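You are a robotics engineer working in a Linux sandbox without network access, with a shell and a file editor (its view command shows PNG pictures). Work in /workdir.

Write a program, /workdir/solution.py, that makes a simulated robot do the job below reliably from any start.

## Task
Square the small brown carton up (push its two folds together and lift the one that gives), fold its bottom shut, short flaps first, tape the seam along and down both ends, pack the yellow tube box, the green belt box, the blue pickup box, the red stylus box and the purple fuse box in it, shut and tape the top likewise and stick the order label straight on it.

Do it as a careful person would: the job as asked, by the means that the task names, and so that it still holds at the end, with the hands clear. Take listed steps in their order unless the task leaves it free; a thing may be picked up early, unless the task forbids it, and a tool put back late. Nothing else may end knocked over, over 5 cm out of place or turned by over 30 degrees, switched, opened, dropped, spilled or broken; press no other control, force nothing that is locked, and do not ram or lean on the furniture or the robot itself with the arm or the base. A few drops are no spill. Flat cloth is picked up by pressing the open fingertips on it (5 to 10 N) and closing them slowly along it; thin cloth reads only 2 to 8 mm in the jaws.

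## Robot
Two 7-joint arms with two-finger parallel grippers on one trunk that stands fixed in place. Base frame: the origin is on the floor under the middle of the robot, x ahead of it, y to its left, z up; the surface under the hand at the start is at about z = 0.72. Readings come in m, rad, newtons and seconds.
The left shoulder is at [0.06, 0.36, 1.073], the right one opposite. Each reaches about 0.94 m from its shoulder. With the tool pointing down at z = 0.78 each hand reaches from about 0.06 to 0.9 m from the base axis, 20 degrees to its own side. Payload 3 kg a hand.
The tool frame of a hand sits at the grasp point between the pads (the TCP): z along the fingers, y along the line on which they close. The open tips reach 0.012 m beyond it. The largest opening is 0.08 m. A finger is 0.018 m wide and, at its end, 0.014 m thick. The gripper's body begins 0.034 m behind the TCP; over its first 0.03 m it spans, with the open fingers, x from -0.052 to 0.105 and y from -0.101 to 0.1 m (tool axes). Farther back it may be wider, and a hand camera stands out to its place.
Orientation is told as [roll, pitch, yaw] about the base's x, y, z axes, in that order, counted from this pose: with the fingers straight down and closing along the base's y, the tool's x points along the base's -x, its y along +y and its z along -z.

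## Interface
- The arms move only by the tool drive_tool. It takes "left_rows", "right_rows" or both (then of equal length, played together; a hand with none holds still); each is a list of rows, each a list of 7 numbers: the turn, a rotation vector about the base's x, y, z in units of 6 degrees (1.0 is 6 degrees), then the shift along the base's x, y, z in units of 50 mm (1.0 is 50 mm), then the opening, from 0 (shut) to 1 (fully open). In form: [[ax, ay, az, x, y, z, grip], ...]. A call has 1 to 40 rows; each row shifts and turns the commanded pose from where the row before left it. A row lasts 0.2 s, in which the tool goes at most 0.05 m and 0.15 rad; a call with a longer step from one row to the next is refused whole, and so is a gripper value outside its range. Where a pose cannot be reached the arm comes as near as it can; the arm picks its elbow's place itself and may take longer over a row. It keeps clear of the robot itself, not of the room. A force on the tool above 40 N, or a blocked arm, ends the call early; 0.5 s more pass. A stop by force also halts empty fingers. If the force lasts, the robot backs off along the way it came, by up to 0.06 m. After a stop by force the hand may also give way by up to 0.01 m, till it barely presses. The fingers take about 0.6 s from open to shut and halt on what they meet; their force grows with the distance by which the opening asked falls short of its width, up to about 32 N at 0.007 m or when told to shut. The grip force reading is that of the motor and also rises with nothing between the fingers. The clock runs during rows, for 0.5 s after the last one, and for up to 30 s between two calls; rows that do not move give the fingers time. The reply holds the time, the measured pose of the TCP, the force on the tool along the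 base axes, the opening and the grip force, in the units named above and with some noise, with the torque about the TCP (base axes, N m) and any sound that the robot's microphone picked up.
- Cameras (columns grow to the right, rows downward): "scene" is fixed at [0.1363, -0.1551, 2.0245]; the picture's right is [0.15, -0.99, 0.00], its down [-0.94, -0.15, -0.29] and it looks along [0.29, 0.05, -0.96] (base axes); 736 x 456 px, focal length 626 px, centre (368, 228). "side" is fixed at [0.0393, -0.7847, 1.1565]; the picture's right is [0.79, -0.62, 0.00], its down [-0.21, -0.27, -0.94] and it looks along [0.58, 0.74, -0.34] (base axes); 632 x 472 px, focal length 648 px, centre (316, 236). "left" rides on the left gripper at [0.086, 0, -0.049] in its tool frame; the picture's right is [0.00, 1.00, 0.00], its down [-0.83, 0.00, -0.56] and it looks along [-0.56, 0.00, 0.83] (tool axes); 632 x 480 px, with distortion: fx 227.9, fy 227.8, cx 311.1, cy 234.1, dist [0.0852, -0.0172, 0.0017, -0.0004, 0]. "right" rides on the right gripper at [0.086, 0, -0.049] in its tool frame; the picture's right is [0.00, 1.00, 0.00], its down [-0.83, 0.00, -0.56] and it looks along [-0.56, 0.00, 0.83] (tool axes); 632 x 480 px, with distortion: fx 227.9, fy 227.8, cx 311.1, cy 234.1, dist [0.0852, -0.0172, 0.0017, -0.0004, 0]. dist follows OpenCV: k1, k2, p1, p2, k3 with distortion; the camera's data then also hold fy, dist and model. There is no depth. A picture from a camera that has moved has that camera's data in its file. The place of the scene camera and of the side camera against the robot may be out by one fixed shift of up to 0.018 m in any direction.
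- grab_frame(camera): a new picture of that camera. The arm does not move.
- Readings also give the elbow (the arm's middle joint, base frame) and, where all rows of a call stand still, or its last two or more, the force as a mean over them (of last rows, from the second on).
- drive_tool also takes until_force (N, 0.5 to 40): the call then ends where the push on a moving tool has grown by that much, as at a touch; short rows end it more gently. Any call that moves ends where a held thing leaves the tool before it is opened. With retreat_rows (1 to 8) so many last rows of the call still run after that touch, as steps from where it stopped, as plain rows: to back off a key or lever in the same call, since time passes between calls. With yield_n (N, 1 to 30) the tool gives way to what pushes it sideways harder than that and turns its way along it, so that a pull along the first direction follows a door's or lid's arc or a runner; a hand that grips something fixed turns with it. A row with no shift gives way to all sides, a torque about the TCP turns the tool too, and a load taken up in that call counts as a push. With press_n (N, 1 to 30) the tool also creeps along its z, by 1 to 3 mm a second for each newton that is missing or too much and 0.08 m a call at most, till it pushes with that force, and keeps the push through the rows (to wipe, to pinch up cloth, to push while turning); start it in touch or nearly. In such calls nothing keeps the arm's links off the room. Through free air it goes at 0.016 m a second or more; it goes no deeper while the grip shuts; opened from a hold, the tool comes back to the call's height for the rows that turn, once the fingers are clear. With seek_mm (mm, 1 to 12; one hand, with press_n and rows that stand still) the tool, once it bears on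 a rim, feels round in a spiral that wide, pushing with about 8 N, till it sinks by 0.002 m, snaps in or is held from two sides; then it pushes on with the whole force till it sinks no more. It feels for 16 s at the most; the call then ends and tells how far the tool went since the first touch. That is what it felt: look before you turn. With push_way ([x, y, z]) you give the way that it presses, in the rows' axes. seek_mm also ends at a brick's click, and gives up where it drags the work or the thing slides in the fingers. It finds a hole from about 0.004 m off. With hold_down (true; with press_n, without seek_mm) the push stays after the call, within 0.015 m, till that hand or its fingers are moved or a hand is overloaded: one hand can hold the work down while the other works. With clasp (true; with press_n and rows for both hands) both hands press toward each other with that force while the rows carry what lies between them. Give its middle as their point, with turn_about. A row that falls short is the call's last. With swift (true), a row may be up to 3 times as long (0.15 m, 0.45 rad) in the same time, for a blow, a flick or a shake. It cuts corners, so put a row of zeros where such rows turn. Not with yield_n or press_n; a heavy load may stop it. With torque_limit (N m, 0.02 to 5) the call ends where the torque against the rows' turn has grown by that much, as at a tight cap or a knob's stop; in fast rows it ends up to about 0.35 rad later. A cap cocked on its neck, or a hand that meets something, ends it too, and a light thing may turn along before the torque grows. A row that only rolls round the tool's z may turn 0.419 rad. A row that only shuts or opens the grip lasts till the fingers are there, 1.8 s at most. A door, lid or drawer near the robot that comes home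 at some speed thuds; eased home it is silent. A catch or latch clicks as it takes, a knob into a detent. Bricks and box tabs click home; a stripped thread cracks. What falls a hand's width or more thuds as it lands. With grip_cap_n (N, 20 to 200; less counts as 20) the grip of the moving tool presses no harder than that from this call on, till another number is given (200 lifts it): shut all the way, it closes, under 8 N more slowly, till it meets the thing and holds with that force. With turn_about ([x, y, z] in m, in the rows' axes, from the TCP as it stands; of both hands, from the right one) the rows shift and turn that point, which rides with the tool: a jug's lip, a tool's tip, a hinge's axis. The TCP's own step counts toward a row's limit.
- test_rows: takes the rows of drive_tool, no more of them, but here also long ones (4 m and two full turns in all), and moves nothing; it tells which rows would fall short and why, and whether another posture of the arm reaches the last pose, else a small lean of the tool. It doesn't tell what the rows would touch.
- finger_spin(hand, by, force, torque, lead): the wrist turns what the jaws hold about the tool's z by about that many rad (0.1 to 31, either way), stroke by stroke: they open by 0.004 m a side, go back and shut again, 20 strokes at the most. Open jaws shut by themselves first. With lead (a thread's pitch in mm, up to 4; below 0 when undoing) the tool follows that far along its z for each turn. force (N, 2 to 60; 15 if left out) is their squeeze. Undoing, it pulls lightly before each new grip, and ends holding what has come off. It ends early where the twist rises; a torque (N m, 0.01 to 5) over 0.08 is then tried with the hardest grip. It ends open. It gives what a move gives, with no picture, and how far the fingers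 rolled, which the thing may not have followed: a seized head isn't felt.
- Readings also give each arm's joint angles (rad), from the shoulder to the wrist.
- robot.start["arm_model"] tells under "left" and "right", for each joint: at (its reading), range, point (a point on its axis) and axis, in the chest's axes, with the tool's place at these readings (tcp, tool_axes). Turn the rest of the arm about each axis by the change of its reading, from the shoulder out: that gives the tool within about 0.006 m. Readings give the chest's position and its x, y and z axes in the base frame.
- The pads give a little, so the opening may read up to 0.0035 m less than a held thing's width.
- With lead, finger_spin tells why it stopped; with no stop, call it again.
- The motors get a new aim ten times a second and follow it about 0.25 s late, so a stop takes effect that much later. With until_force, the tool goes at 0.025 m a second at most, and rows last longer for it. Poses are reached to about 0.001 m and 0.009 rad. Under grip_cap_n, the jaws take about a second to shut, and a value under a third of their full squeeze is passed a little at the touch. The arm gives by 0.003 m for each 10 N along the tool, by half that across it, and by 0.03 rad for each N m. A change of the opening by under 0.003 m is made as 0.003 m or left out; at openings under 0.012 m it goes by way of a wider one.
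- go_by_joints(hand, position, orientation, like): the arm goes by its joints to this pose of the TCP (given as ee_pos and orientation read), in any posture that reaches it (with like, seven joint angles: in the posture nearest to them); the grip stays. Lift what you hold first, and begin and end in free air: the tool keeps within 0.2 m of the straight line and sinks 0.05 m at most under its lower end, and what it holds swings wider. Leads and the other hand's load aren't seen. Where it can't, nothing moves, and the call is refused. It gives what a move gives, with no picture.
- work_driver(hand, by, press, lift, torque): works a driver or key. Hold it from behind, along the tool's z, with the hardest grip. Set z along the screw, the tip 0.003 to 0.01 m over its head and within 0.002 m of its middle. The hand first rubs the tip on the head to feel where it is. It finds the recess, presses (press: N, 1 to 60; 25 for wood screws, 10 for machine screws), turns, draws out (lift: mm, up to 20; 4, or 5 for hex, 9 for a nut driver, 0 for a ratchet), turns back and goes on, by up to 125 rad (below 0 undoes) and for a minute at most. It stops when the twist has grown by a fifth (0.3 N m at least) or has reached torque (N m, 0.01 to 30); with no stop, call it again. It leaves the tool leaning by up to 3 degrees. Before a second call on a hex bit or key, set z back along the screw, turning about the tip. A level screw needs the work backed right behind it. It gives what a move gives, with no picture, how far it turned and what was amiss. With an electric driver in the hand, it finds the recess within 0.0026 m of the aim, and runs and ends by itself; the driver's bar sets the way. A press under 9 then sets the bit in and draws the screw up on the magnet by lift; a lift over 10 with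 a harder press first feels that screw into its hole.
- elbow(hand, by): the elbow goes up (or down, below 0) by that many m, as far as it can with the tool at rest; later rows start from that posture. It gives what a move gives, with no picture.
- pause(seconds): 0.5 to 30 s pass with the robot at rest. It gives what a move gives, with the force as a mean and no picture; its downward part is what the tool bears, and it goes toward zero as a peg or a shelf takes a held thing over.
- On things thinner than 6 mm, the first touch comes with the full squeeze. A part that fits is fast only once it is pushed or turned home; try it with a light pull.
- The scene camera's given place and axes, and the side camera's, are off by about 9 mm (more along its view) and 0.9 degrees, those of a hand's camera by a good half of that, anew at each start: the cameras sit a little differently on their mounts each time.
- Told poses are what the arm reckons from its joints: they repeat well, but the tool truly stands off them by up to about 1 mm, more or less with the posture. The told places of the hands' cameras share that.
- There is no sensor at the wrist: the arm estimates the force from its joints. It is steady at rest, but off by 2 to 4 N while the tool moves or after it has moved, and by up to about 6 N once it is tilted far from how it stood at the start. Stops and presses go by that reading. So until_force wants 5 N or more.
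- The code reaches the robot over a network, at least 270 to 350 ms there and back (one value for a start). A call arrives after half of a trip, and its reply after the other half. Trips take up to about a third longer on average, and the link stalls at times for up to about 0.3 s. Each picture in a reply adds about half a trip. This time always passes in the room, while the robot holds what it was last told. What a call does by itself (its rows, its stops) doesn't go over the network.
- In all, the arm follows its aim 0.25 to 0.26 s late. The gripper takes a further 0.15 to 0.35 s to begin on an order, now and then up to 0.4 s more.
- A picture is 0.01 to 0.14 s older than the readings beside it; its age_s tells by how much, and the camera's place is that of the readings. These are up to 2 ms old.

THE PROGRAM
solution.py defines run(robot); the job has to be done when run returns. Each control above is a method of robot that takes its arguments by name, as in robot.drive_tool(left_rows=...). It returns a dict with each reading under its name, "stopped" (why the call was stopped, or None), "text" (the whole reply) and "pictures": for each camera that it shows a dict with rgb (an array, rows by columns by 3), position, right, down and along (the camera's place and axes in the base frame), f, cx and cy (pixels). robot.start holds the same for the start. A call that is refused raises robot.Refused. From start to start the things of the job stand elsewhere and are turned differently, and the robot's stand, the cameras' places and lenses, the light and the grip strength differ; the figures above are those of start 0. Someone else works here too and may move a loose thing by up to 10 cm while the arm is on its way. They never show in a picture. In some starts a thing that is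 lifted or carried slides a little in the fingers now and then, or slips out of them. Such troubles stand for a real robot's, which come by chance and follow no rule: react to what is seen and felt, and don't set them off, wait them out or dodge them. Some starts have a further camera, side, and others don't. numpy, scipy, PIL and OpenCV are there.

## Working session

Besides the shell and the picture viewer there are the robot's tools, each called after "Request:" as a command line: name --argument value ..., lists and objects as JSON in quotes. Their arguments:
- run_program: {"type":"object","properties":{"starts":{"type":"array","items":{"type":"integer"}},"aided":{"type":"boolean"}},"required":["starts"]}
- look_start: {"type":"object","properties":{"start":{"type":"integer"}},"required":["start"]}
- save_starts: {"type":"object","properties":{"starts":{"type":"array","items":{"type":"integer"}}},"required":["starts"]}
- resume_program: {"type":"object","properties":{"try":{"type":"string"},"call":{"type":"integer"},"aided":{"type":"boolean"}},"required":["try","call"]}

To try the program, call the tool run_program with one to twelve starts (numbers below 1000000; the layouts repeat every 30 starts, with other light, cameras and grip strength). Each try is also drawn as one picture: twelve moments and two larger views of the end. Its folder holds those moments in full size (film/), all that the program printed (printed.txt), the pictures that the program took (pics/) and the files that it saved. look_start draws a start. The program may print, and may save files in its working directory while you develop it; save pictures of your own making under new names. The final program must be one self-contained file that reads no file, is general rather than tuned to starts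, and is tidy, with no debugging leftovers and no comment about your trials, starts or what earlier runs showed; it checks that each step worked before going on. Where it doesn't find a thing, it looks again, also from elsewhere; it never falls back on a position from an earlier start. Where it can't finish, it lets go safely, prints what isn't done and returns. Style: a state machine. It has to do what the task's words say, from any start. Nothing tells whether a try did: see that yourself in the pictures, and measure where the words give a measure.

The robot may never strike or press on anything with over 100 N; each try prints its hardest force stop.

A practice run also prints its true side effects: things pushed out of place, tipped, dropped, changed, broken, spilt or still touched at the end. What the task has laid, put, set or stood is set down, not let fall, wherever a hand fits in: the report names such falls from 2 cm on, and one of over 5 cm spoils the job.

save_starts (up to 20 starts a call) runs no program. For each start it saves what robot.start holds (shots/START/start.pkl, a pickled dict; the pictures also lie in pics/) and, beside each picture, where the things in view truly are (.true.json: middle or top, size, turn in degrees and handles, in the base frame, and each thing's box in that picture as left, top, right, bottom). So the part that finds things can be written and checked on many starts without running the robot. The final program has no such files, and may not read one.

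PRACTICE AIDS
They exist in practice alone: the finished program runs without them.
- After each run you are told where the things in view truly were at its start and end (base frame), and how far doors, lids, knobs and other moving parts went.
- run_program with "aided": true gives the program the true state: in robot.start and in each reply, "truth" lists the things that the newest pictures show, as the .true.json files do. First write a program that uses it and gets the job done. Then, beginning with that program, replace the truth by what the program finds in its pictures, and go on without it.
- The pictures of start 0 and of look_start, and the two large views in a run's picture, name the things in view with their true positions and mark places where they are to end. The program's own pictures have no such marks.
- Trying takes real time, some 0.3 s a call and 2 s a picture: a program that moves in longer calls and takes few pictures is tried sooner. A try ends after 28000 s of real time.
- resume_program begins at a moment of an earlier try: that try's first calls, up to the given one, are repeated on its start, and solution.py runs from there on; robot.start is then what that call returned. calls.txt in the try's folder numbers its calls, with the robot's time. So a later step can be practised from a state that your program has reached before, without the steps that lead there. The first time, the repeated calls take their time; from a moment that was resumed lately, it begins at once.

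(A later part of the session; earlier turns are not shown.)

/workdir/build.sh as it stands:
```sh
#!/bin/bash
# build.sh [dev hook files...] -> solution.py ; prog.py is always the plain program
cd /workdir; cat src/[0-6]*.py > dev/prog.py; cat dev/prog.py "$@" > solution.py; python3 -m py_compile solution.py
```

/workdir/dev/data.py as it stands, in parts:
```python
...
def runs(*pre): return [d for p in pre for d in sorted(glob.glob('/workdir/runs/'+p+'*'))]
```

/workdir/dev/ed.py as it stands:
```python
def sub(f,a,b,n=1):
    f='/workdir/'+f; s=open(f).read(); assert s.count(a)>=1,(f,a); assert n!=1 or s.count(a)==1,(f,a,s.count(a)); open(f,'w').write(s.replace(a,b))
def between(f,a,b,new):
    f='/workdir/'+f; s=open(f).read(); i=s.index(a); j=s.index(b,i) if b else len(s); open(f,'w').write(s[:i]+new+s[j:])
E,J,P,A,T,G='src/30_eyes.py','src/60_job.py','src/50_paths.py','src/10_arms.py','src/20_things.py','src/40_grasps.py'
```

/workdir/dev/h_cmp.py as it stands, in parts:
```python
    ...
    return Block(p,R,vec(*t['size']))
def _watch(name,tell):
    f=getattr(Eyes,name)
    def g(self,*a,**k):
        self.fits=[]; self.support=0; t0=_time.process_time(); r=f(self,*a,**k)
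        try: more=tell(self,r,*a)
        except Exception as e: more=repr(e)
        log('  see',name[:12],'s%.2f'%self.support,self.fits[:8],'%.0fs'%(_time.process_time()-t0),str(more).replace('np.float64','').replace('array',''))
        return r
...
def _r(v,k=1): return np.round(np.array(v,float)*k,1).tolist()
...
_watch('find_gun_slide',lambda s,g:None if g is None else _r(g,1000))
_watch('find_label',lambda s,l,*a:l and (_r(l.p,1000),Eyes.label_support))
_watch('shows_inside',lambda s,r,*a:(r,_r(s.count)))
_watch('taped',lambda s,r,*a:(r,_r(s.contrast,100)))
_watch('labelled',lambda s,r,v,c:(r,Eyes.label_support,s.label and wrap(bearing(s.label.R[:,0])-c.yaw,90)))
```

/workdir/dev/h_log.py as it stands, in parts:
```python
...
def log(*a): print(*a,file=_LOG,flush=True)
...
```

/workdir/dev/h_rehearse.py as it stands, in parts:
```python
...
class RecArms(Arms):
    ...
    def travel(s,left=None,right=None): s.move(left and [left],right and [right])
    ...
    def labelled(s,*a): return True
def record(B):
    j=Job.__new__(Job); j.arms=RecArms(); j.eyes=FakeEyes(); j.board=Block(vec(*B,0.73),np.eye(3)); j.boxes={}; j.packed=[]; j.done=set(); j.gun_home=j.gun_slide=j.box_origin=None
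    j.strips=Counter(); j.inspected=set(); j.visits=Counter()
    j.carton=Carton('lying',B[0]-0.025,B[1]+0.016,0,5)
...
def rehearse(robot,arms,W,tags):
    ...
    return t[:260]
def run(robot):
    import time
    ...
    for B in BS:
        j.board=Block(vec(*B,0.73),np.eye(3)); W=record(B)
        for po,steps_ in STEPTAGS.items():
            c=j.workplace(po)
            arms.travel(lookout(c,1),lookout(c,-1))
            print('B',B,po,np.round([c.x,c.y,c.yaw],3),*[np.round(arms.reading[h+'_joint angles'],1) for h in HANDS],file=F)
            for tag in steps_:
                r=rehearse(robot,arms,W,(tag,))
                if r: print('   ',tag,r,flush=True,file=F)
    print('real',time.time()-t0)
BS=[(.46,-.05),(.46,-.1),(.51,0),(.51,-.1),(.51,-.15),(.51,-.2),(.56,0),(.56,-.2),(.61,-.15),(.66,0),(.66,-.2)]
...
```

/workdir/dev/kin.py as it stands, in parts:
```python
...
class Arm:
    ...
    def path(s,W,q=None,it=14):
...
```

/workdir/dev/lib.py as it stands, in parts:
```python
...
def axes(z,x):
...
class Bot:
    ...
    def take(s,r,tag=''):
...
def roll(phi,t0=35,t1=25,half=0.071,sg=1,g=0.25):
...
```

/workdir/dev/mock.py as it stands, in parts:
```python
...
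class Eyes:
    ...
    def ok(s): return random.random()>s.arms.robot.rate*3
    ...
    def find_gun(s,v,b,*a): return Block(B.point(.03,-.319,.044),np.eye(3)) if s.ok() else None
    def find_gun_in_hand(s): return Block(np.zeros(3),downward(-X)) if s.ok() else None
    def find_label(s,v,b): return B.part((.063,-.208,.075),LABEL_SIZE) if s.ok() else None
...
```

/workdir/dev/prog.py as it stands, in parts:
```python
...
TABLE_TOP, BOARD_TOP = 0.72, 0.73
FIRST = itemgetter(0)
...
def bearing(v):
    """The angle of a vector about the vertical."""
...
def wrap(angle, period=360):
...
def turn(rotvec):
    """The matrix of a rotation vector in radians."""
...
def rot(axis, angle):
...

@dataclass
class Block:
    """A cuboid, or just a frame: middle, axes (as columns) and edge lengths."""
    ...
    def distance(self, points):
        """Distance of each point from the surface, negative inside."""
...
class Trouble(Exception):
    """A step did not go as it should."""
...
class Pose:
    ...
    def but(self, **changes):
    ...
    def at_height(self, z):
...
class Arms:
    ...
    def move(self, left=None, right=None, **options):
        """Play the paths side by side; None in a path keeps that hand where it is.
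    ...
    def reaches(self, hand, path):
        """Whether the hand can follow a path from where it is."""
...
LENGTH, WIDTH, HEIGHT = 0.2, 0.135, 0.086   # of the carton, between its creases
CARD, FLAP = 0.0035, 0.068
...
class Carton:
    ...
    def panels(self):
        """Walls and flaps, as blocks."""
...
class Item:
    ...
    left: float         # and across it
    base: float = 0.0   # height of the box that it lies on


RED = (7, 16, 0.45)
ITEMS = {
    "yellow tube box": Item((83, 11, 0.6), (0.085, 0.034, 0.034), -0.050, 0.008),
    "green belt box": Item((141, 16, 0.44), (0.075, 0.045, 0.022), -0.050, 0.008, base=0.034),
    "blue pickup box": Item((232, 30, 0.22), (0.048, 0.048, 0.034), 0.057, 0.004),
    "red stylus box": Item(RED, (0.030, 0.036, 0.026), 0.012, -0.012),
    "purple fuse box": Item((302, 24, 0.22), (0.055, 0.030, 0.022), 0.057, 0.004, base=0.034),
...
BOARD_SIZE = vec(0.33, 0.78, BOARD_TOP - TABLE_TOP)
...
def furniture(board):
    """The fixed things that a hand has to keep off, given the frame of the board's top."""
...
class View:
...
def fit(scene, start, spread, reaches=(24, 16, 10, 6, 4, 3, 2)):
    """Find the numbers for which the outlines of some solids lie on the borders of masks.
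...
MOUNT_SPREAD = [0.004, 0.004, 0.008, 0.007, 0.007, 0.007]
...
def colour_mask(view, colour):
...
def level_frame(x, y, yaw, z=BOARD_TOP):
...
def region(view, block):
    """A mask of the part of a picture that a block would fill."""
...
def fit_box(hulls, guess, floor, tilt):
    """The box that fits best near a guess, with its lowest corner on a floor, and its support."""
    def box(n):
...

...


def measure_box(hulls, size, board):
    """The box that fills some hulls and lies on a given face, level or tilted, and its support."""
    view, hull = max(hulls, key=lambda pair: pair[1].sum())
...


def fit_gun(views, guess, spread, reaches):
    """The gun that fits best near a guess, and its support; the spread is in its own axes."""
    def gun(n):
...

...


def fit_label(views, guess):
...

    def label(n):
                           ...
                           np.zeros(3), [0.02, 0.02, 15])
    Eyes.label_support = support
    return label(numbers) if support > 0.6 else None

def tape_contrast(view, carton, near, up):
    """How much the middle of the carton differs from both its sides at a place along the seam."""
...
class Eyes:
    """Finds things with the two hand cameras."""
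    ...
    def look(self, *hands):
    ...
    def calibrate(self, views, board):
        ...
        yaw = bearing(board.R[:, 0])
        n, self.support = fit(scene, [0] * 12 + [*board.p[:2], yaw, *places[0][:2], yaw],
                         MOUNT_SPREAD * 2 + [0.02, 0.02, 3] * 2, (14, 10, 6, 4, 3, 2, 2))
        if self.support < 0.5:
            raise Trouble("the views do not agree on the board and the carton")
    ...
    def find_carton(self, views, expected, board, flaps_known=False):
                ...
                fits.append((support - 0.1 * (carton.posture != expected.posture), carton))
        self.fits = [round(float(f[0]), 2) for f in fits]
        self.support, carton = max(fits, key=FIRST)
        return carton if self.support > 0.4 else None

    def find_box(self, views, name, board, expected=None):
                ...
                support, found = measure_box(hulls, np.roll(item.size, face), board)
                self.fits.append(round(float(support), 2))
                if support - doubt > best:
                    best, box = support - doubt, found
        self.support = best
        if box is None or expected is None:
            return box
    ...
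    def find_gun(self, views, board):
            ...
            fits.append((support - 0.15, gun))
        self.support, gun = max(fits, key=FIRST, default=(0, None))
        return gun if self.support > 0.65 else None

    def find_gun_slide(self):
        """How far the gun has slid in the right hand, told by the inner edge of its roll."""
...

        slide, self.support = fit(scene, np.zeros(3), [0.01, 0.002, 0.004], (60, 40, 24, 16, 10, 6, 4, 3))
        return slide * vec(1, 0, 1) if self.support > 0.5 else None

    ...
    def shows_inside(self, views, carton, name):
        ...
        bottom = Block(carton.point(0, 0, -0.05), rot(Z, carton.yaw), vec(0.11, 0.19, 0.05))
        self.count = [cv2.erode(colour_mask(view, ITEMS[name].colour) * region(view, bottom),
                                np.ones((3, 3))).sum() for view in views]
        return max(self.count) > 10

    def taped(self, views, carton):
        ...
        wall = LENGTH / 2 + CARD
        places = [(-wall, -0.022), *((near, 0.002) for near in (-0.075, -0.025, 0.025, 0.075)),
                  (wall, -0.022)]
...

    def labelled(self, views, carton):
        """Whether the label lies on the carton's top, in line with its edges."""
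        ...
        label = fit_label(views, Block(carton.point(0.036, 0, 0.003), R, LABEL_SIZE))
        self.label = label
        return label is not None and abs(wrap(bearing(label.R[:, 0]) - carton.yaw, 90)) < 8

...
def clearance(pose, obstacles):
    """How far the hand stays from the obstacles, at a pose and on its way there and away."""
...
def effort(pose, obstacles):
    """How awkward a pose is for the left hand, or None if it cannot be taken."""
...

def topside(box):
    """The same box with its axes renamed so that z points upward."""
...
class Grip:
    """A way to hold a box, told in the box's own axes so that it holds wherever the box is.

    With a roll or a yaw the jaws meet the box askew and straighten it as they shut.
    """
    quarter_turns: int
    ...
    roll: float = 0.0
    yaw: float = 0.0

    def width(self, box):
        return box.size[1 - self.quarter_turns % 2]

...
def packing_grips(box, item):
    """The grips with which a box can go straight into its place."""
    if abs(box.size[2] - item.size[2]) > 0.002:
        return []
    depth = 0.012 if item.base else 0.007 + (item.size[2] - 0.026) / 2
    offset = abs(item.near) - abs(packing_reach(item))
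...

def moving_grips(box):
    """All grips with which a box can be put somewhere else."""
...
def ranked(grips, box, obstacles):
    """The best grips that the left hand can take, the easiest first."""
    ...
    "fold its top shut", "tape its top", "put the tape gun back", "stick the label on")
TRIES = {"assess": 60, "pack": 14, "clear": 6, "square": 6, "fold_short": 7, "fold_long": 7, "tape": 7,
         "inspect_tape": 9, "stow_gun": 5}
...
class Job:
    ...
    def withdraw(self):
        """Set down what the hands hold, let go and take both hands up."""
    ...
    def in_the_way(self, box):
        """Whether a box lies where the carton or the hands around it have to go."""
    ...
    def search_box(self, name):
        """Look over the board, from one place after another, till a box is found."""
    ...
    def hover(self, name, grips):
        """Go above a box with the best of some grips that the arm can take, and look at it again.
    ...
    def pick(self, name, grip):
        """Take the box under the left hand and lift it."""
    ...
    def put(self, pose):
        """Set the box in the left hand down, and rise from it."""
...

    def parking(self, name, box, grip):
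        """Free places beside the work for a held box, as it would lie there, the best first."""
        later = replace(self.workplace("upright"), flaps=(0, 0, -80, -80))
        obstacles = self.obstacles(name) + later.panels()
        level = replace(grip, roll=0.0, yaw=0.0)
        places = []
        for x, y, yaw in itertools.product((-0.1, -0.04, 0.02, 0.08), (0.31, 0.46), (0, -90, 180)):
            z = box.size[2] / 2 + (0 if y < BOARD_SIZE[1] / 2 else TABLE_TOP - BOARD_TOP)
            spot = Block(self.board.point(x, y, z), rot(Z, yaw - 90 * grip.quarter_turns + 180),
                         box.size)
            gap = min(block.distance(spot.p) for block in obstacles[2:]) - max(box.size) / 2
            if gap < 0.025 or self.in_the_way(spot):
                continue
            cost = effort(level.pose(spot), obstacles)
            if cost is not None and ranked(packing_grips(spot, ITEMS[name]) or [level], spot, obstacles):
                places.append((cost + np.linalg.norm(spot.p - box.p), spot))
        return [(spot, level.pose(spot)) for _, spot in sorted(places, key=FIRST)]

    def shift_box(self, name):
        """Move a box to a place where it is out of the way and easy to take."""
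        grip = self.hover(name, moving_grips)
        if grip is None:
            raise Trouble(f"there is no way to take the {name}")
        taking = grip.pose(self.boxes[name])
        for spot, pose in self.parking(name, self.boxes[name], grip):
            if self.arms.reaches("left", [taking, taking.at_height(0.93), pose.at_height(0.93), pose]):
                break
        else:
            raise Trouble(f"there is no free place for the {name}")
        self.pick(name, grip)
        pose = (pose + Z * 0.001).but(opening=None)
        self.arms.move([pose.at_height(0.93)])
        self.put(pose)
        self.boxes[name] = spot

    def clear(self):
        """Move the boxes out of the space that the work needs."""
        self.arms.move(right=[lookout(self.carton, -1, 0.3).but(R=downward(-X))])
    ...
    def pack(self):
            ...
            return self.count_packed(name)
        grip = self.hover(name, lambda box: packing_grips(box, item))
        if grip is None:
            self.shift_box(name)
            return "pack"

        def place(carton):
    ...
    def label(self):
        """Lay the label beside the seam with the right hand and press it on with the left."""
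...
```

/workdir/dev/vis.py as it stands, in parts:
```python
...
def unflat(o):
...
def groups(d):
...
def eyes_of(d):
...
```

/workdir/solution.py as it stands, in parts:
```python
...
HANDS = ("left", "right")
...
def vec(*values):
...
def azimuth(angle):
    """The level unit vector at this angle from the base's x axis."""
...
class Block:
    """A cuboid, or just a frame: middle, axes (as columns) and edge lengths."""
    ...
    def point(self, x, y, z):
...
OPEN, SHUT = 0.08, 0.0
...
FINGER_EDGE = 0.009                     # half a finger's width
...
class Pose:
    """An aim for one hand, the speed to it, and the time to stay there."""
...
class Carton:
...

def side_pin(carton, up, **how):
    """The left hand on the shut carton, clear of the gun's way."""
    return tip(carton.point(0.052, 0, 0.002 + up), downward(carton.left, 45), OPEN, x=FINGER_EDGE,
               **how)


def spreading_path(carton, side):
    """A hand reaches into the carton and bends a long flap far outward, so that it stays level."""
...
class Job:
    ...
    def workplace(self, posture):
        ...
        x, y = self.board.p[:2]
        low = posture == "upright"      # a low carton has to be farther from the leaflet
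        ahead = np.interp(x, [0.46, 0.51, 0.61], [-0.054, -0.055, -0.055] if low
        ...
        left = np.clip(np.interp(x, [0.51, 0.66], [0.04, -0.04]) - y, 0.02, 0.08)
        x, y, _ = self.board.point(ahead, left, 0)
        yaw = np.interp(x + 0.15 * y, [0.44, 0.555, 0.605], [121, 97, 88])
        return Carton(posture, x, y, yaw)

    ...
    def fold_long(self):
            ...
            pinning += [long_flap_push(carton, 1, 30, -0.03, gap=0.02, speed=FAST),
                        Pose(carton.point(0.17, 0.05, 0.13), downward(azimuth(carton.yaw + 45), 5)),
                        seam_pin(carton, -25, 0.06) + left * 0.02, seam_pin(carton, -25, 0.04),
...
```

```bash
cd /workdir; python3 - <<'E'
exec(open('dev/ed.py').read())
between(J,"        low = posture == \"upright\"      # a low","        x, y, _ = self.board.point(ahead, left, 0)",'''        if posture == "upright":        # a low carton has to be farther from the leaflet
            ahead, best = -0.055, np.interp(x, [0.46, 0.51, 0.66], [-0.01, 0.03, -0.04])
        else:
            ahead = np.interp(x, [0.46, 0.51, 0.61], [-0.015, -0.022, -0.055])
            best = np.interp(x, [0.51, 0.66], [0.03, -0.04])
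        left = np.clip(best - y, 0.02, 0.08)
''')
s=open('dev/h_rehearse.py').read()
s=s.replace("def record(B):","def record(B,off=(0,0,0)):")
s=s.replace("    j.strips=Counter();","    def wp(po):\n        c=Job.workplace(j,po); return replace(c,x=c.x+off[0],y=c.y+off[1],yaw=c.yaw+off[2])\n    j.workplace=wp\n    j.strips=Counter();")
s=s.replace("; W=record(B)\n","; WS=[record(B,o) for o in OFFS]\n")
s=s.replace("""            for tag in steps_:
                r=rehearse(robot,arms,W,(tag,))
                if r: print('   ',tag,r,flush=True,file=F)""","""            for tag in steps_:
              for k,W in enumerate(WS):
                r=rehearse(robot,arms,W,(tag,))
                if r: print('   ',tag,k,r,flush=True,file=F)""")
s=s.replace("np.round([c.x,c.y,c.yaw],3),*[np.round(arms.reading[h+'_joint angles'],1) for h in HANDS]","'%.3f %.3f %.0f'%(c.x,c.y,c.yaw)")
s=s[:s.index("BS=[")]+'''OFFS=[(-0.012,0.012,4),(-0.01,-0.008,-3),(0.01,-0.005,5)]
BS=[(.46,-.05),(.46,-.1),(.51,0),(.51,-.1),(.51,-.2),(.56,0),(.56,-.2),(.66,0),(.66,-.2)]
STEPTAGS={'inverted':'fold_short fold_long fold_long2 tape tip_over set_upright'.split(),'upright':'spreadT fold_shortT fold_longT tapeT labelT'.split()}
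'''
open('dev/h_rehearse.py','w').write(s)
E
./build.sh dev/h_rehearse.py; python3 -c "
exec(open('solution.py').read())
W=record((.51,0),(0,0,0)); print(len(W))"
```

```text
423
```

Request:
run_program --starts '[1]' --aided true

```text
start 1: the program ran to its end; ended at 152 s after 315 calls; force stops 0; side effects: none; picture: runs/073_start1/film.png
truly, at the start (base frame, m): small brown carton middle [0.635, 0.118, 0.732], turned -90.0 degrees; yellow tube box middle [0.857, 0.286, 0.742], turned 63.0 degrees; small brown carton inside top [0.598, 0.117, 0.801], turned -90.0 degrees; green belt box middle [0.705, 0.305, 0.741], turned -90.0 degrees; blue pickup box middle [0.538, 0.398, 0.745], turned 97.0 degrees; red stylus box middle [0.62, 0.27, 0.743], turned -90.0 degrees; purple fuse box middle [0.562, 0.3, 0.741], turned -116.0 degrees; order label middle [0.723, -0.208, 0.805], turned -90.0 degrees; small brown carton back bottom flap middle [0.557, -0.017, 0.74], turned to 0.0 degrees (shut 90.0, open 0.0); small brown carton right bottom flap middle [0.561, -0.05, 0.734], turned to -0.0 degrees (shut 90.0, open 0.0); small brown carton back wall middle [0.635, -0.017, 0.74], turned to 178.0 degrees (shut 90.0, open 0.0); small brown carton front bottom flap middle [0.557, 0.118, 0.732], turned to 0.0 degrees (shut 90.0, open 0.0); small brown carton left bottom flap middle [0.561, 0.15, 0.738], turned to 0.0 degrees (shut 90.0, open 0.0); packing job board middle [0.66, 0.0, 0.725], turned -90.0 degrees; small brown carton back top flap middle [0.713, -0.017, 0.74], turned to 0.0 degrees (shut 90.0, open 0.0); small brown carton left wall middle [0.635, 0.15, 0.738], turned to 2.0 degrees (shut 90.0, open 0.0)
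truly, at the end (base frame, m): small brown carton middle [0.635, 0.118, 0.732], turned -90.0 degrees; yellow tube box middle [0.857, 0.286, 0.742], turned 63.0 degrees; small brown carton inside top [0.598, 0.117, 0.801], turned -90.0 degrees; green belt box middle [0.705, 0.305, 0.741], turned -90.0 degrees; blue pickup box middle [0.538, 0.398, 0.745], turned 97.0 degrees; red stylus box middle [0.62, 0.27, 0.743], turned -90.0 degrees; purple fuse box middle [0.562, 0.3, 0.741], turned -116.0 degrees; order label middle [0.723, -0.208, 0.805], turned -90.0 degrees; red tape gun middle [0.661, -0.335, 0.759], turned 180.0 degrees; small brown carton back wall middle [0.635, -0.017, 0.74], turned to 178.0 degrees (shut 90.0, open 0.0); small brown carton back bottom flap middle [0.557, -0.017, 0.74], turned to 0.0 degrees (shut 90.0, open 0.0); small brown carton right wall middle [0.635, -0.05, 0.734], turned to 2.0 degrees (shut 90.0, open 0.0); small brown carton right bottom flap middle [0.561, -0.05, 0.734], turned to -0.0 degrees (shut 90.0, open 0.0); packing job board middle [0.66, 0.0, 0.725], turned -90.0 degrees; label feeder middle [0.761, -0.208, 0.767], turned -90.0 degrees; small brown carton back top flap middle [0.713, -0.017, 0.74], turned to 0.0 degrees (shut 90.0, open 0.0)
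truly, parts that move: small brown carton back bottom flap turns from 90 (shut) to 0 (open) degrees: 0 at the start, 0 to 0 on the way, 0 at the end; small brown carton right bottom flap turns from 90 (shut) to 0 (open) degrees: -0 at the start, -0 to -0 on the way, -0 at the end; small brown carton back wall turns from 90 (shut) to 0 (open) degrees: 178 at the start, 178 to 178 on the way, 178 at the end; small brown carton front bottom flap turns from 90 (shut) to 0 (open) degrees: 0 at the start, 0 to 0 on the way, 0 at the end; small brown carton left bottom flap turns from 90 (shut) to 0 (open) degrees: 0 at the start, 0 to 0 on the way, 0 at the end; small brown carton back top flap turns from 90 (shut) to 0 (open) degrees: 0 at the start, 0 to 0 on the way, 0 at the end; small brown carton left wall turns from 90 (shut) to 0 (open) degrees: 2 at the start, 2 to 2 on the way, 2 at the end; small brown carton left top flap turns from 90 (shut) to 0 (open) degrees: 0 at the start, 0 to 0 on the way, 0 at the end
real 511.88372254371643
```

```bash
cd /workdir; cat $(ls -d runs/* | tail -1)/log.txt | cut -c1-270
```

```text
B (0.46, -0.05) inverted 0.445 0.030 119
    tape 1 right: @31 (@31: joint 4, 7 at its end; short by 0.006 m and 0.035 rad)
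B (0.46, -0.05) upright 0.405 -0.010 121
    fold_longT 2 left: @33 (@33: the arm would meet the robot's body; short by 0.05 m and 0.384 rad)
    tapeT 0 left: @24,25,26,27,28,29,30,31,32,33,34,35,36 (@24: the arm would meet the robot's body; short by 0.046 m and 0.908 rad)
    tapeT 1 right: @31 (@31: joint 4, 7 at its end; short by 0.02 m and 0.105 rad)
    tapeT 2 left: @24,25,26,27,28,29,30,31,32,33,34,35,36 (@24: the arm would meet the robot's body; short by 0.04 m and 0.768 rad)
B (0.46, -0.1) inverted 0.445 -0.020 121
    tape 1 right: @31 (@31: joint 4, 7 at its end; short by 0.005 m and 0.035 rad)
B (0.46, -0.1) upright 0.405 -0.020 121
    fold_longT 2 left: @33 (@33: the arm would meet the robot's body; short by 0.043 m and 0.332 rad)
    tapeT 0 left: @24,25,26,27,28,29,30,31,32,33,34,35,36 (@24: the arm would meet the robot's body; short by 0.045 m and 0.873 rad)
    tapeT 1 right: @31 (@31: joint 4, 7 at its end; short by 0.024 m and 0.122 rad)
B (0.51, 0) inverted 0.488 0.030 110
    tape 1 right: @31 (@31: joint 4, 7 at its end; short by 0.004 m and 0.017 rad)
B (0.51, 0) upright 0.455 0.030 117
B (0.51, -0.1) inverted 0.488 -0.020 112
    tape 1 right: @31 (@31: joint 4, 7 at its end; short by 0.009 m and 0.052 rad)
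B (0.51, -0.1) upright 0.455 -0.020 118
B (0.51, -0.2) inverted 0.488 -0.120 115
    fold_long2 2 left: @10 (@10: the arm would meet the other arm; short by 0.021 m and 0.0 rad)
    tip_over 0 left: @2,3,4,5,6,7,8,9,10,11,12 (@2: the arm would meet the robot's body; short by 0.005 m and 0.035 rad)
    tip_over 2 left: @2,3,4,5,6,7,8,9,10,11,12 (@2: the arm would meet the robot's body; short by 0.01 m and 0.07 rad)
B (0.51, -0.2) upright 0.455 -0.120 121
B (0.56, 0) inverted 0.522 0.020 103
B (0.56, 0) upright 0.505 0.020 107
B (0.56, -0.2) inverted 0.522 -0.120 108
B (0.56, -0.2) upright 0.505 -0.120 111
B (0.66, 0) inverted 0.605 0.020 88
B (0.66, 0) upright 0.605 0.020 88
B (0.66, -0.2) inverted 0.605 -0.120 91
B (0.66, -0.2) upright 0.605 -0.120 91
```

```bash
cd /workdir; python3 - <<'E'
exec(open('dev/ed.py').read())
sub(J,"yaw = np.interp(x + 0.15 * y, [0.44, 0.555, 0.605], [121, 97, 88])\n        return Carton(posture, x, y, yaw)","return Carton(posture, x, y, np.interp(x, [0.405, 0.44, 0.555, 0.605], [124, 121, 99, 89]))")
sub(J,"Pose(carton.point(0.17, 0.05, 0.13)","Pose(carton.point(0.14, 0.04, 0.13)")
between(P,"def side_pin(","def spreading_path",'''def side_pin(carton, up, **how):
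    """The left hand on the shut carton, clear of the gun's way and of the robot's trunk."""
    outward = azimuth(carton.yaw - np.interp(carton.x, [0.41, 0.45], [PIN[0], 0]))
    return tip(carton.point(0.052, 0, 0.002 + up), downward(outward, PIN[1]), OPEN, x=FINGER_EDGE, **how)


''')
s=open('dev/h_rehearse.py').read()
s=s[:s.index("def run(robot)")]+'''PIN=(0,45)
def run(robot):
    global PIN
    import time
    j=Job(robot); arms=j.arms; F=open('log.txt','w'); t0=time.time()
    for B,po,steps_,pins in CASES:
        j.board=Block(vec(*B,0.73),np.eye(3)); c=j.workplace(po)
        arms.travel(lookout(c,1),lookout(c,-1))
        print('B',B,po,'%.3f %.3f %.0f'%(c.x,c.y,c.yaw),file=F)
        for PIN in pins:
            WS=[record(B,o) for o in OFFS]
            for tag in steps_.split():
              if PIN!=pins[0] and tag!='tapeT': continue
              for k,W in enumerate(WS):
                r=rehearse(robot,arms,W,(tag,))
                if r: print('   ',tag,PIN,k,r,flush=True,file=F)
    print('real',time.time()-t0)
OFFS=[(-0.012,0.012,4),(-0.008,-0.005,-2),(0.01,-0.005,4)]
P0=[(0,45)]; P1=[(0,36),(12,45),(12,39),(24,45),(24,39)]
CASES=[((.46,-.05),'upright','tapeT fold_longT spreadT labelT',P1),((.46,-.1),'upright','tapeT fold_longT spreadT labelT',P1[1:4]),
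 ((.51,-.2),'inverted','tape fold_long2 tip_over',P0),((.51,-.2),'upright','tapeT fold_longT',P0),((.51,-.15),'inverted','tape fold_long2 tip_over',P0),
 ((.56,-.2),'inverted','tape tip_over',P0),((.56,-.2),'upright','tapeT',P0),((.66,-.2),'inverted','tape',P0),((.66,-.2),'upright','tapeT',P0),((.61,-.15),'inverted','tape',P0),((.61,-.15),'upright','tapeT',P0),((.61,0),'upright','tapeT',P0),((.66,0),'upright','tapeT',P0)]
'''
open('dev/h_rehearse.py','w').write(s)
E
./build.sh dev/h_rehearse.py; python3 -c "
exec(open('solution.py').read())
W=record((.51,0),(0,0,0)); print(len(W))"
```

```text
423
```

Request:
run_program --starts '[1]' --aided true

```text
start 1: the program ran to its end; ended at 61 s after 106 calls; force stops 0; side effects: none; picture: runs/074_start1/film.png
truly, at the start (base frame, m): small brown carton middle [0.635, 0.118, 0.732], turned -90.0 degrees; yellow tube box middle [0.857, 0.286, 0.742], turned 63.0 degrees; small brown carton inside top [0.598, 0.117, 0.801], turned -90.0 degrees; green belt box middle [0.705, 0.305, 0.741], turned -90.0 degrees; blue pickup box middle [0.538, 0.398, 0.745], turned 97.0 degrees; red stylus box middle [0.62, 0.27, 0.743], turned -90.0 degrees; purple fuse box middle [0.562, 0.3, 0.741], turned -116.0 degrees; order label middle [0.723, -0.208, 0.805], turned -90.0 degrees; small brown carton back bottom flap middle [0.557, -0.017, 0.74], turned to 0.0 degrees (shut 90.0, open 0.0); small brown carton right bottom flap middle [0.561, -0.05, 0.734], turned to -0.0 degrees (shut 90.0, open 0.0); small brown carton back wall middle [0.635, -0.017, 0.74], turned to 178.0 degrees (shut 90.0, open 0.0); small brown carton front bottom flap middle [0.557, 0.118, 0.732], turned to 0.0 degrees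 (shut 90.0, open 0.0); small brown carton left bottom flap middle [0.561, 0.15, 0.738], turned to 0.0 degrees (shut 90.0, open 0.0); packing job board middle [0.66, 0.0, 0.725], turned -90.0 degrees; small brown carton back top flap middle [0.713, -0.017, 0.74], turned to 0.0 degrees (shut 90.0, open 0.0); small brown carton left wall middle [0.635, 0.15, 0.738], turned to 2.0 degrees (shut 90.0, open 0.0)
truly, at the end (base frame, m): small brown carton middle [0.635, 0.118, 0.732], turned -90.0 degrees; yellow tube box middle [0.857, 0.286, 0.742], turned 63.0 degrees; small brown carton inside top [0.598, 0.117, 0.801], turned -90.0 degrees; green belt box middle [0.705, 0.305, 0.741], turned -90.0 degrees; blue pickup box middle [0.538, 0.398, 0.745], turned 97.0 degrees; red stylus box middle [0.62, 0.27, 0.743], turned -90.0 degrees; purple fuse box middle [0.562, 0.3, 0.741], turned -116.0 degrees; order label middle [0.723, -0.208, 0.805], turned -90.0 degrees; small brown carton left wall middle [0.635, 0.15, 0.738], turned to 2.0 degrees (shut 90.0, open 0.0); small brown carton left bottom flap middle [0.561, 0.15, 0.738], turned to 0.0 degrees (shut 90.0, open 0.0); small brown carton front bottom flap middle [0.557, 0.118, 0.732], turned to 0.0 degrees (shut 90.0, open 0.0); small brown carton right wall middle [0.635, -0.05, 0.734], turned to 2.0 degrees (shut 90.0, open 0.0); small brown carton right bottom flap middle [0.561, -0.05, 0.734], turned to -0.0 degrees (shut 90.0, open 0.0); small brown carton left top flap middle [0.709, 0.15, 0.738], turned to 0.0 degrees (shut 90.0, open 0.0); small brown carton back wall middle [0.635, -0.017, 0.74], turned to 178.0 degrees (shut 90.0, open 0.0); small brown carton back bottom flap middle [0.557, -0.017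, 0.74], turned to 0.0 degrees (shut 90.0, open 0.0)
truly, parts that move: small brown carton back bottom flap turns from 90 (shut) to 0 (open) degrees: 0 at the start, 0 to 0 on the way, 0 at the end; small brown carton right bottom flap turns from 90 (shut) to 0 (open) degrees: -0 at the start, -0 to -0 on the way, -0 at the end; small brown carton back wall turns from 90 (shut) to 0 (open) degrees: 178 at the start, 178 to 178 on the way, 178 at the end; small brown carton front bottom flap turns from 90 (shut) to 0 (open) degrees: 0 at the start, 0 to 0 on the way, 0 at the end; small brown carton left bottom flap turns from 90 (shut) to 0 (open) degrees: 0 at the start, 0 to 0 on the way, 0 at the end; small brown carton back top flap turns from 90 (shut) to 0 (open) degrees: 0 at the start, 0 to 0 on the way, 0 at the end; small brown carton left wall turns from 90 (shut) to 0 (open) degrees: 2 at the start, 2 to 2 on the way, 2 at the end; small brown carton left top flap turns from 90 (shut) to 0 (open) degrees: 0 at the start, 0 to 0 on the way, 0 at the end
real 308.13032841682434
```

```bash
cd /workdir; cat $(ls -d runs/* | tail -1)/log.txt | cut -c1-270
```

```text
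B (0.46, -0.05) upright 0.405 -0.010 124
    tapeT (12, 45) 0 left: @24,25,26,27,28,29,30,31,32,33,34,35,36 (@24: the arm would meet the robot's body; short by 0.048 m and 1.03 rad)
    tapeT (12, 45) 2 left: @24,25,26,27,28,29,30,31,32,33,34,35,36 (@24: the arm would meet the robot's body; short by 0.041 m and 0.873 rad)
    tapeT (24, 45) 0 left: @24,25,26,27,28,29,30,31,32,33,34,35,36 (@24: the arm would meet the robot's body; short by 0.05 m and 1.187 rad)
    tapeT (24, 45) 2 left: @24,25,26,27,28,29,30,31,32,33,34,35,36 (@24: the arm would meet the robot's body; short by 0.045 m and 1.047 rad)
B (0.46, -0.1) upright 0.405 -0.020 124
    tapeT (12, 45) 0 left: @24,25,26,27,28,29,30,31,32,33,34,35,36 (@24: the arm would meet the robot's body; short by 0.047 m and 1.012 rad)
    tapeT (24, 45) 0 left: @24,25,26,27,28,29,30,31,32,33,34,35,36 (@24: the arm would meet the robot's body; short by 0.049 m and 1.169 rad)
B (0.51, -0.2) inverted 0.488 -0.120 112
    fold_long2 (0, 45) 2 left: @10 (@10: the arm would meet the other arm; short by 0.009 m and 0.0 rad)
B (0.51, -0.2) upright 0.455 -0.120 118
B (0.51, -0.15) inverted 0.488 -0.070 112
B (0.56, -0.2) inverted 0.522 -0.120 105
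B (0.56, -0.2) upright 0.505 -0.120 109
B (0.66, -0.2) inverted 0.605 -0.120 89
B (0.66, -0.2) upright 0.605 -0.120 89
B (0.61, -0.15) inverted 0.555 -0.070 99
B (0.61, -0.15) upright 0.555 -0.070 99
B (0.61, 0) upright 0.555 0.020 99
B (0.66, 0) upright 0.605 0.020 89
```

```bash
cd /workdir; export OMP_NUM_THREADS=1; python3 - <<'E'
exec(open('dev/ed.py').read())
between(P,"def side_pin(","def spreading_path",'''def side_pin(carton, up, **how):
    """The left hand on the shut carton, clear of the gun's way and of the robot's trunk."""
    R = downward(carton.left, np.interp(carton.x, [0.42, 0.45], [36, 45]))
    return tip(carton.point(0.052, 0, 0.002 + up), R, OPEN, x=FINGER_EDGE, **how)


''')
E
./build.sh; cat > /tmp/tp.py <<'E'
import sys; sys.path.insert(0,'/workdir')
from dev.vis import *
for d in runs('064','068'):
    try: e,b=eyes_of(d); G=groups(d)
    except Exception: continue
    for gs in G:
        if gs[0]['state']=='inspect_tape' and len(gs)==2:
            v=look(e,gs); c=e.find_carton(v,unflat(gs[0]['carton']),b); w=LENGTH/2+CARD
            f=lambda n,u: round(100*max(tape_contrast(x,c,n,u) for x in v))
            print(d.split('/')[-1],c.posture[:3],'far',[f(-w,u) for u in(-.012,-.022,-.031,-.05,-.072)],'top',[f(n,.002) for n in(-.075,-.025,.025,.075)],'near',[f(w,u) for u in(-.012,-.022,-.031,-.05,-.072)])
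E
python3 /tmp/tp.py
```

```text
064_start1 inv far [7, 9, 8, 1, 2] top [43, 44, 44, 41] near [2, 1, 1, 1, 1]
064_start1 inv far [9, 9, 9, 8, 1] top [43, 44, 43, 41] near [22, 20, 19, 19, 2]
064_start1 upr far [1, 1, 13, 29, 28] top [0, 0, 0, 0] near [1, 2, 11, 16, 13]
064_start1 upr far [1, 11, 17, 32, 32] top [39, 44, 42, 42] near [1, 1, 13, 15, 14]
064_start1 upr far [11, 12, 18, 26, 27] top [39, 44, 41, 41] near [1, 2, 12, 17, 15]
064_start11 inv far [10, 8, 8, 7, 1] top [45, 44, 39, 35] near [35, 34, 33, 31, 1]
064_start11 upr far [23, 24, 28, 32, 31] top [46, 43, 38, 29] near [32, 30, 28, 25, 16]
064_start13 inv far [9, 10, 9, 9, 1] top [46, 49, 45, 43] near [28, 26, 25, 23, 1]
064_start13 upr far [12, 11, 16, 24, 24] top [44, 47, 44, 42] near [26, 25, 26, 22, 16]
064_start14 inv far [11, 9, 8, 9, 1] top [45, 44, 40, 33] near [39, 37, 35, 31, 0]
064_start14 upr far [18, 18, 19, 20, 17] top [46, 44, 39, 31] near [29, 28, 27, 24, 15]
064_start2 inv far [9, 9, 9, 8, 1] top [43, 45, 42, 42] near [22, 21, 20, 19, 1]
064_start2 upr far [11, 11, 15, 27, 26] top [39, 43, 42, 42] near [30, 27, 25, 23, 10]
064_start23 inv far [11, 10, 10, 10, 1] top [44, 42, 37, 29] near [31, 29, 27, 25, 1]
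064_start23 upr far [18, 18, 19, 19, 16] top [42, 41, 36, 28] near [28, 27, 25, 22, 15]
064_start3 inv far [14, 13, 12, 1, 1] top [43, 40, 35, 27] near [27, 26, 24, 21, 0]
064_start3 upr far [22, 21, 22, 20, 19] top [2, 39, 37, 28] near [32, 31, 29, 26, 20]
064_start6 inv far [9, 9, 9, 9, 1] top [43, 44, 40, 38] near [23, 21, 19, 1, 1]
064_start6 upr far [1, 2, 2, 15, 33] top [1, 1, 2, 39] near [27, 26, 25, 18, 16]
064_start6 upr far [1, 2, 2, 12, 33] top [1, 1, 2, 39] near [27, 25, 24, 21, 14]
064_start9 inv far [9, 9, 9, 10, 1] top [48, 48, 41, 2] near [0, 1, 1, 1, 1]
064_start9 inv far [9, 8, 9, 8, 1] top [48, 48, 42, 37] near [41, 9, 1, 1, 0]
064_start9 upr far [14, 15, 19, 19, 17] top [48, 48, 42, 37] near [30, 29, 28, 24, 14]
068_start1 inv far [7, 9, 9, 8, 1] top [45, 46, 44, 42] near [24, 20, 19, 2, 1]
```

```bash
cd /workdir; export OMP_NUM_THREADS=1; python3 - <<'E'
exec(open('dev/ed.py').read())
# ---- eyes cleanup
sub(E,"    Eyes.label_support = support\n","")
sub(E,'''        n, self.support = fit(scene, [0] * 12 + [*board.p[:2], yaw, *places[0][:2], yaw],
                         MOUNT_SPREAD * 2 + [0.02, 0.02, 3] * 2, (14, 10, 6, 4, 3, 2, 2))
        if self.support < 0.5:''','''        n, support = fit(scene, [0] * 12 + [*board.p[:2], yaw, *places[0][:2], yaw],
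                         MOUNT_SPREAD * 2 + [0.02, 0.02, 3] * 2, (14, 10, 6, 4, 3, 2, 2))
        if support < 0.5:''')
sub(E,'''        self.fits = [round(float(f[0]), 2) for f in fits]
        self.support, carton = max(fits, key=FIRST)
        return carton if self.support > 0.4 else None''','''        support, carton = max(fits, key=FIRST)
        return carton if support > 0.4 else None''')
sub(E,"                self.fits.append(round(float(support), 2))\n","")
sub(E,"        self.support = best\n","")
sub(E,'''        self.support, gun = max(fits, key=FIRST, default=(0, None))
        return gun if self.support > 0.65 else None''','''        support, gun = max(fits, key=FIRST, default=(0, None))
        return gun if support > 0.65 else None''')
sub(E,'''        slide, self.support = fit(scene, np.zeros(3), [0.01, 0.002, 0.004], (60, 40, 24, 16, 10, 6, 4, 3))
        return slide * vec(1, 0, 1) if self.support > 0.5 else None''','''        slide, support = fit(scene, np.zeros(3), [0.01, 0.002, 0.004], (60, 40, 24, 16, 10, 6, 4, 3))
        return slide * vec(1, 0, 1) if support > 0.5 else None''')
sub(E,'''        self.count = [cv2.erode(colour_mask(view, ITEMS[name].colour) * region(view, bottom),
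                                np.ones((3, 3))).sum() for view in views]
        return max(self.count) > 10''','''        return any(cv2.erode(colour_mask(view, ITEMS[name].colour) * region(view, bottom),
                             np.ones((3, 3))).sum() > 10 for view in views)''')
between(E,"        places = [(-wall, -0.022)","    def labelled",'''        places = [(near, 0.002) for near in (-0.075, -0.025, 0.025, 0.075)]
        places += itertools.product((-wall, wall), (-0.012, -0.031))
        return all(max(tape_contrast(view, carton, *place) for view in views) > 0.045
                   for place in places)

''')
sub(E,"        self.label = label\n","")
sub(E,'"""The box that fits best near a guess, with its lowest corner on a floor, and its support."""','"""The support for the best box near a guess with its lowest corner on a floor, and that box."""')
sub(E,'"""The box that fills some hulls and lies on a given face, level or tilted, and its support."""','"""The support for the box that fills some hulls, level or tilted, and that box."""')
sub(E,'"""The gun that fits best near a guess, and its support; the spread is in its own axes."""','"""The support for the best gun near a guess, and that gun; the spread is in its own axes."""')
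# ---- turning boxes
between(G,"def topside(box):","@dataclass\nclass Grip","")
sub(G,'''    With a roll or a yaw the jaws meet the box askew and straighten it as they shut.
''','''    With a roll or a yaw the jaws meet the box askew and straighten it as they shut. A box that
    lies on the wrong face is set down leaning, so that it falls on the right one.
''')
sub(G,'''    yaw: float = 0.0

    def width''','''    yaw: float = 0.0
    lean: tuple = (0.0, 0.0, 0.0)       # a rotation vector

    def width''')
sub(G,'''    if abs(box.size[2] - item.size[2]) > 0.002:
        return []
    depth''','''    depth''')
sub(G,'''def moving_grips(box):''','''def turning_grips(box, item):
    """The grips with which a box can be tipped over on to the face on which it is packed."""
    short = int(np.argmin(np.abs(box.size[:2] - item.size[2])))
    lean = (Y, X)[short] * (math.atan2(box.size[short], box.size[2]) + 0.22)
    floor = [Block(-Z, np.eye(3), vec(2, 2, 2))]
    grips = [Grip(k, depth, pitch=pitch, lean=tuple(lean * way)) for k, depth, pitch, way
             in itertools.product(range(4), (0.014, 0.009), (0, -18, 18, -35, 35), (1, -1))]
    return [grip for grip in grips if grip.pose(box).opening <= OPEN
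            and clearance(grip.pose(resting(np.zeros(3), turn(grip.lean), box.size)), floor) > 0.003]


def resting(point, R, size):
    """A box with these axes that stands on a level floor, with its middle over a point of it."""
    return Block(point + Z * (np.abs(R[2]) @ size / 2), R, size)


def moving_grips(box):''')
sub(T,'''    base: float = 0.0   # height of the box that it lies on
''','''    base: float = 0.0   # height of the box that it lies on

    def lies_flat(self, box):
        return abs(box.size[2] - self.size[2]) < 0.002
''')
between(J,"    def parking(self","    def clear(self)",'''    def parking(self, name, box, grip):
        """Free places beside the work for a held box, as it would lie there, the best first."""
        later = replace(self.workplace("upright"), flaps=(0, 0, -80, -80))
        obstacles = self.obstacles(name) + later.panels()
        level, item = replace(grip, roll=0.0, yaw=0.0), ITEMS[name]
        places = []
        for x, y, yaw in itertools.product((-0.1, -0.04, 0.02, 0.08), (0.31, 0.46), (0, -90, 180)):
            floor = self.board.point(x, y, 0 if y < BOARD_SIZE[1] / 2 else TABLE_TOP - BOARD_TOP)
            spot = resting(floor, rot(Z, yaw - 90 * grip.quarter_turns + 180) @ turn(grip.lean),
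                           box.size)
            gap = min(block.distance(spot.p) for block in obstacles[2:]) - max(box.size) / 2
            if gap < 0.025 or self.in_the_way(spot):
                continue
            cost = effort(level.pose(spot), obstacles)
            later_grips = packing_grips(spot, item) if item.lies_flat(box) else [level]
            if cost is not None and ranked(later_grips, spot, obstacles):
                places.append((cost + np.linalg.norm(spot.p - box.p), spot))
        return [(spot, level.pose(spot)) for _, spot in sorted(places, key=FIRST)]

    def shift_box(self, name, grip=None):
        """Move a box to a place where it is out of the way and easy to take."""
        grip = grip or self.hover(name, moving_grips)
        if grip is None:
            raise Trouble(f"there is no way to take the {name}")
        taking = grip.pose(self.boxes[name])
        for spot, pose in self.parking(name, self.boxes[name], grip):
            if self.arms.reaches("left", [taking, taking.at_height(0.93), pose.at_height(0.93), pose]):
                break
        else:
            raise Trouble(f"there is no free place for the {name}")
        self.pick(name, grip)
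        pose = (pose + Z * 0.001).but(opening=None)
        self.arms.move([pose.at_height(0.93)])
        self.put(pose)
        self.boxes[name] = None if any(grip.lean) else spot

''')
sub(J,'''        grip = self.hover(name, lambda box: packing_grips(box, item))
        if grip is None:
            self.shift_box(name)
            return "pack"
''','''        grip = self.hover(name, lambda box: (
            packing_grips if item.lies_flat(box) else turning_grips)(box, item))
        if grip is None or any(grip.lean):
            self.shift_box(name, grip)
            return "pack"
''')
sub(J,'"pack": 14,','"pack": 18,')
# ---- dev hook
s=open('dev/h_cmp.py').read()
s=s.replace('''def _watch(name,tell):''','''_SUP=[]
def _rec(name,pick):
    f=globals()[name]
    def g(*a,**k):
        r=f(*a,**k); _SUP.append((name,round(float(pick(r)),2))); return r
    globals()[name]=g
_rec('fit',lambda r:r[1]); _rec('measure_box',lambda r:r[0]); _rec('measure_carton',lambda r:r[0]); _rec('tape_contrast',lambda r:r)
def _sups(name):
    k={'find_box':'measure_box','find_carton':'measure_carton','taped':'tape_contrast'}.get(name,'fit'); v=[s for n,s in _SUP if n==k]
    return [max(v[i:i+2]) for i in range(0,len(v),2)] if name=='taped' else v[:8]
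def _watch(name,tell):''')
s=s.replace("self.fits=[]; self.support=0; t0","_SUP.clear(); t0").replace("'s%.2f'%self.support,self.fits[:8],","_sups(name),")
s=s.replace("(_r(l.p,1000),Eyes.label_support)","_r(l.p,1000)").replace("(r,_r(s.count))","r").replace("(r,_r(s.contrast,100))","r").replace("(r,Eyes.label_support,s.label and wrap(bearing(s.label.R[:,0])-c.yaw,90))","r")
open('dev/h_cmp.py','w').write(s)
s=open('dev/mock.py').read()
s=s.replace("def find_gun_in_hand(s): return Block(np.zeros(3),downward(-X)) if s.ok() else None","def find_gun_slide(s): return np.zeros(3) if s.ok() else None")
open('dev/mock.py','w').write(s)
E
grep -n "topside" src/*.py; ./build.sh; python3 dev/mock.py 8 2>&1 | tail -12; python3 - <<'E'
exec(open('/workdir/dev/prog.py').read())
for n,it in ITEMS.items():
    for f in (1,2):
        b=resting(vec(0.6,0.3,0.73),np.eye(3),np.roll(it.size,f))
        if it.lies_flat(b): continue
        g=turning_grips(b,it); r=ranked(g,b,furniture(level_frame(0.6,0,0)))
        print(n,b.size,len(g),[(x.quarter_turns,x.depth,x.pitch,round(x.width(b),3),np.degrees(x.lean).round().tolist()) for x in r[:2]])
E
```

```text
<string>:295: UserWarning: Gimbal lock detected. Setting third angle to zero since it is not possible to uniquely determine all angles.
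The carton is packed, taped and labelled.
499.9499999999999 152 {'survey': 1, 'clear': 1, 'assess': 8, 'square': 1, 'stand': 1, 'fold_short': 2, 'fold_long': 2, 'tape': 2, 'inspect_tape': 2, 'stow_gun': 2, 'tip_over': 1, 'set_upright': 1, 'spread': 1, 'pack': 5, 'label': 1, 'inspect_label': 1}
1 9 ["In 'tape': the held thing left the tool", 'The carton is packed, taped and labelled.']
2 2 ["In 'tape': the held thing left the tool", 'The carton is packed, taped and labelled.']
3 3 ["In 'label': the held thing left the tool", 'The carton is packed, taped and labelled.']
4 5 ["In 'assess': the held thing left the tool", 'The carton is packed, taped and labelled.']
5 9 ["In 'inspect_tape': the carton does not stand as it should", 'The carton is packed, taped and labelled.']
6 4 ['The tape is not complete; laying another strip.', 'The carton is packed, taped and labelled.']
7 3 ["In 'pack': the carton does not stand as it should", 'The carton is packed, taped and labelled.']
yellow tube box [0.034 0.034 0.085] 76 [(1, 0.014, 0, np.float64(0.034), [0.0, 34.0, 0.0]), (1, 0.014, 0, np.float64(0.034), [-0.0, -34.0, -0.0])]
green belt box [0.022 0.075 0.045] 8 [(1, 0.014, 0, np.float64(0.022), [0.0, 39.0, 0.0]), (1, 0.014, 0, np.float64(0.022), [-0.0, -39.0, -0.0])]
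green belt box [0.045 0.022 0.075] 76 [(1, 0.014, 0, np.float64(0.045), [29.0, 0.0, 0.0]), (1, 0.014, 0, np.float64(0.045), [-29.0, -0.0, -0.0])]
blue pickup box [0.034 0.048 0.048] 24 [(2, 0.014, 0, np.float64(0.048), [0.0, 48.0, 0.0]), (0, 0.014, 0, np.float64(0.048), [-0.0, -48.0, -0.0])]
blue pickup box [0.048 0.034 0.048] 24 [(1, 0.014, 0, np.float64(0.048), [48.0, 0.0, 0.0]), (1, 0.014, 18, np.float64(0.048), [48.0, 0.0, 0.0])]
red stylus box [0.026 0.03  0.036] 20 [(2, 0.014, 0, np.float64(0.03), [0.0, 48.0, 0.0]), (0, 0.014, 0, np.float64(0.03), [-0.0, -48.0, -0.0])]
red stylus box [0.036 0.026 0.03 ] 16 [(1, 0.014, 0, np.float64(0.036), [54.0, 0.0, 0.0]), (1, 0.014, -18, np.float64(0.036), [54.0, 0.0, 0.0])]
purple fuse box [0.022 0.055 0.03 ] 20 [(2, 0.014, 0, np.float64(0.055), [0.0, 49.0, 0.0]), (0, 0.014, 0, np.float64(0.055), [-0.0, -49.0, -0.0])]
purple fuse box [0.03  0.022 0.055] 72 [(1, 0.014, 0, np.float64(0.03), [34.0, 0.0, 0.0]), (1, 0.014, 0, np.float64(0.03), [-34.0, -0.0, -0.0])]
```

```bash
cd /workdir; cat > dev/h_turn.py <<'E'

# ---- dev: turn boxes on to wrong faces and back
MAX_TROUBLES=20
def _turn(self,name,item):
    for _ in range(4):
        try:
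            box=self.boxes[name] or self.search_box(name)
            if item.lies_flat(box): log('FLAT',name,box.size); return
            grip=self.hover(name,lambda b: [] if item.lies_flat(b) else turning_grips(b,item)); log('GRIP',name,grip)
            self.shift_box(name,grip)
        except Trouble as e: log('TROUBLE',e); self.withdraw()
    log('FAILED',name)
def _test(self):
    self.arms.robot.state='turn'
    odd=self.board.p[0]>0.53
    for name,face in (('blue pickup box',1),('purple fuse box',1 if odd else 2),('green belt box',1 if odd else 2),('red stylus box',1 if odd else 2)):
        it=ITEMS[name]; fake=replace(it,size=tuple(np.roll(it.size,face)))
        ITEMS[name]=it; _turn(self,name,fake); log('BACK'); _turn(self,name,it)
    raise SystemExit
Job.square=_test
E
./build.sh dev/h_log.py dev/h_cmp.py dev/h_turn.py
```

```text
(no output)
```

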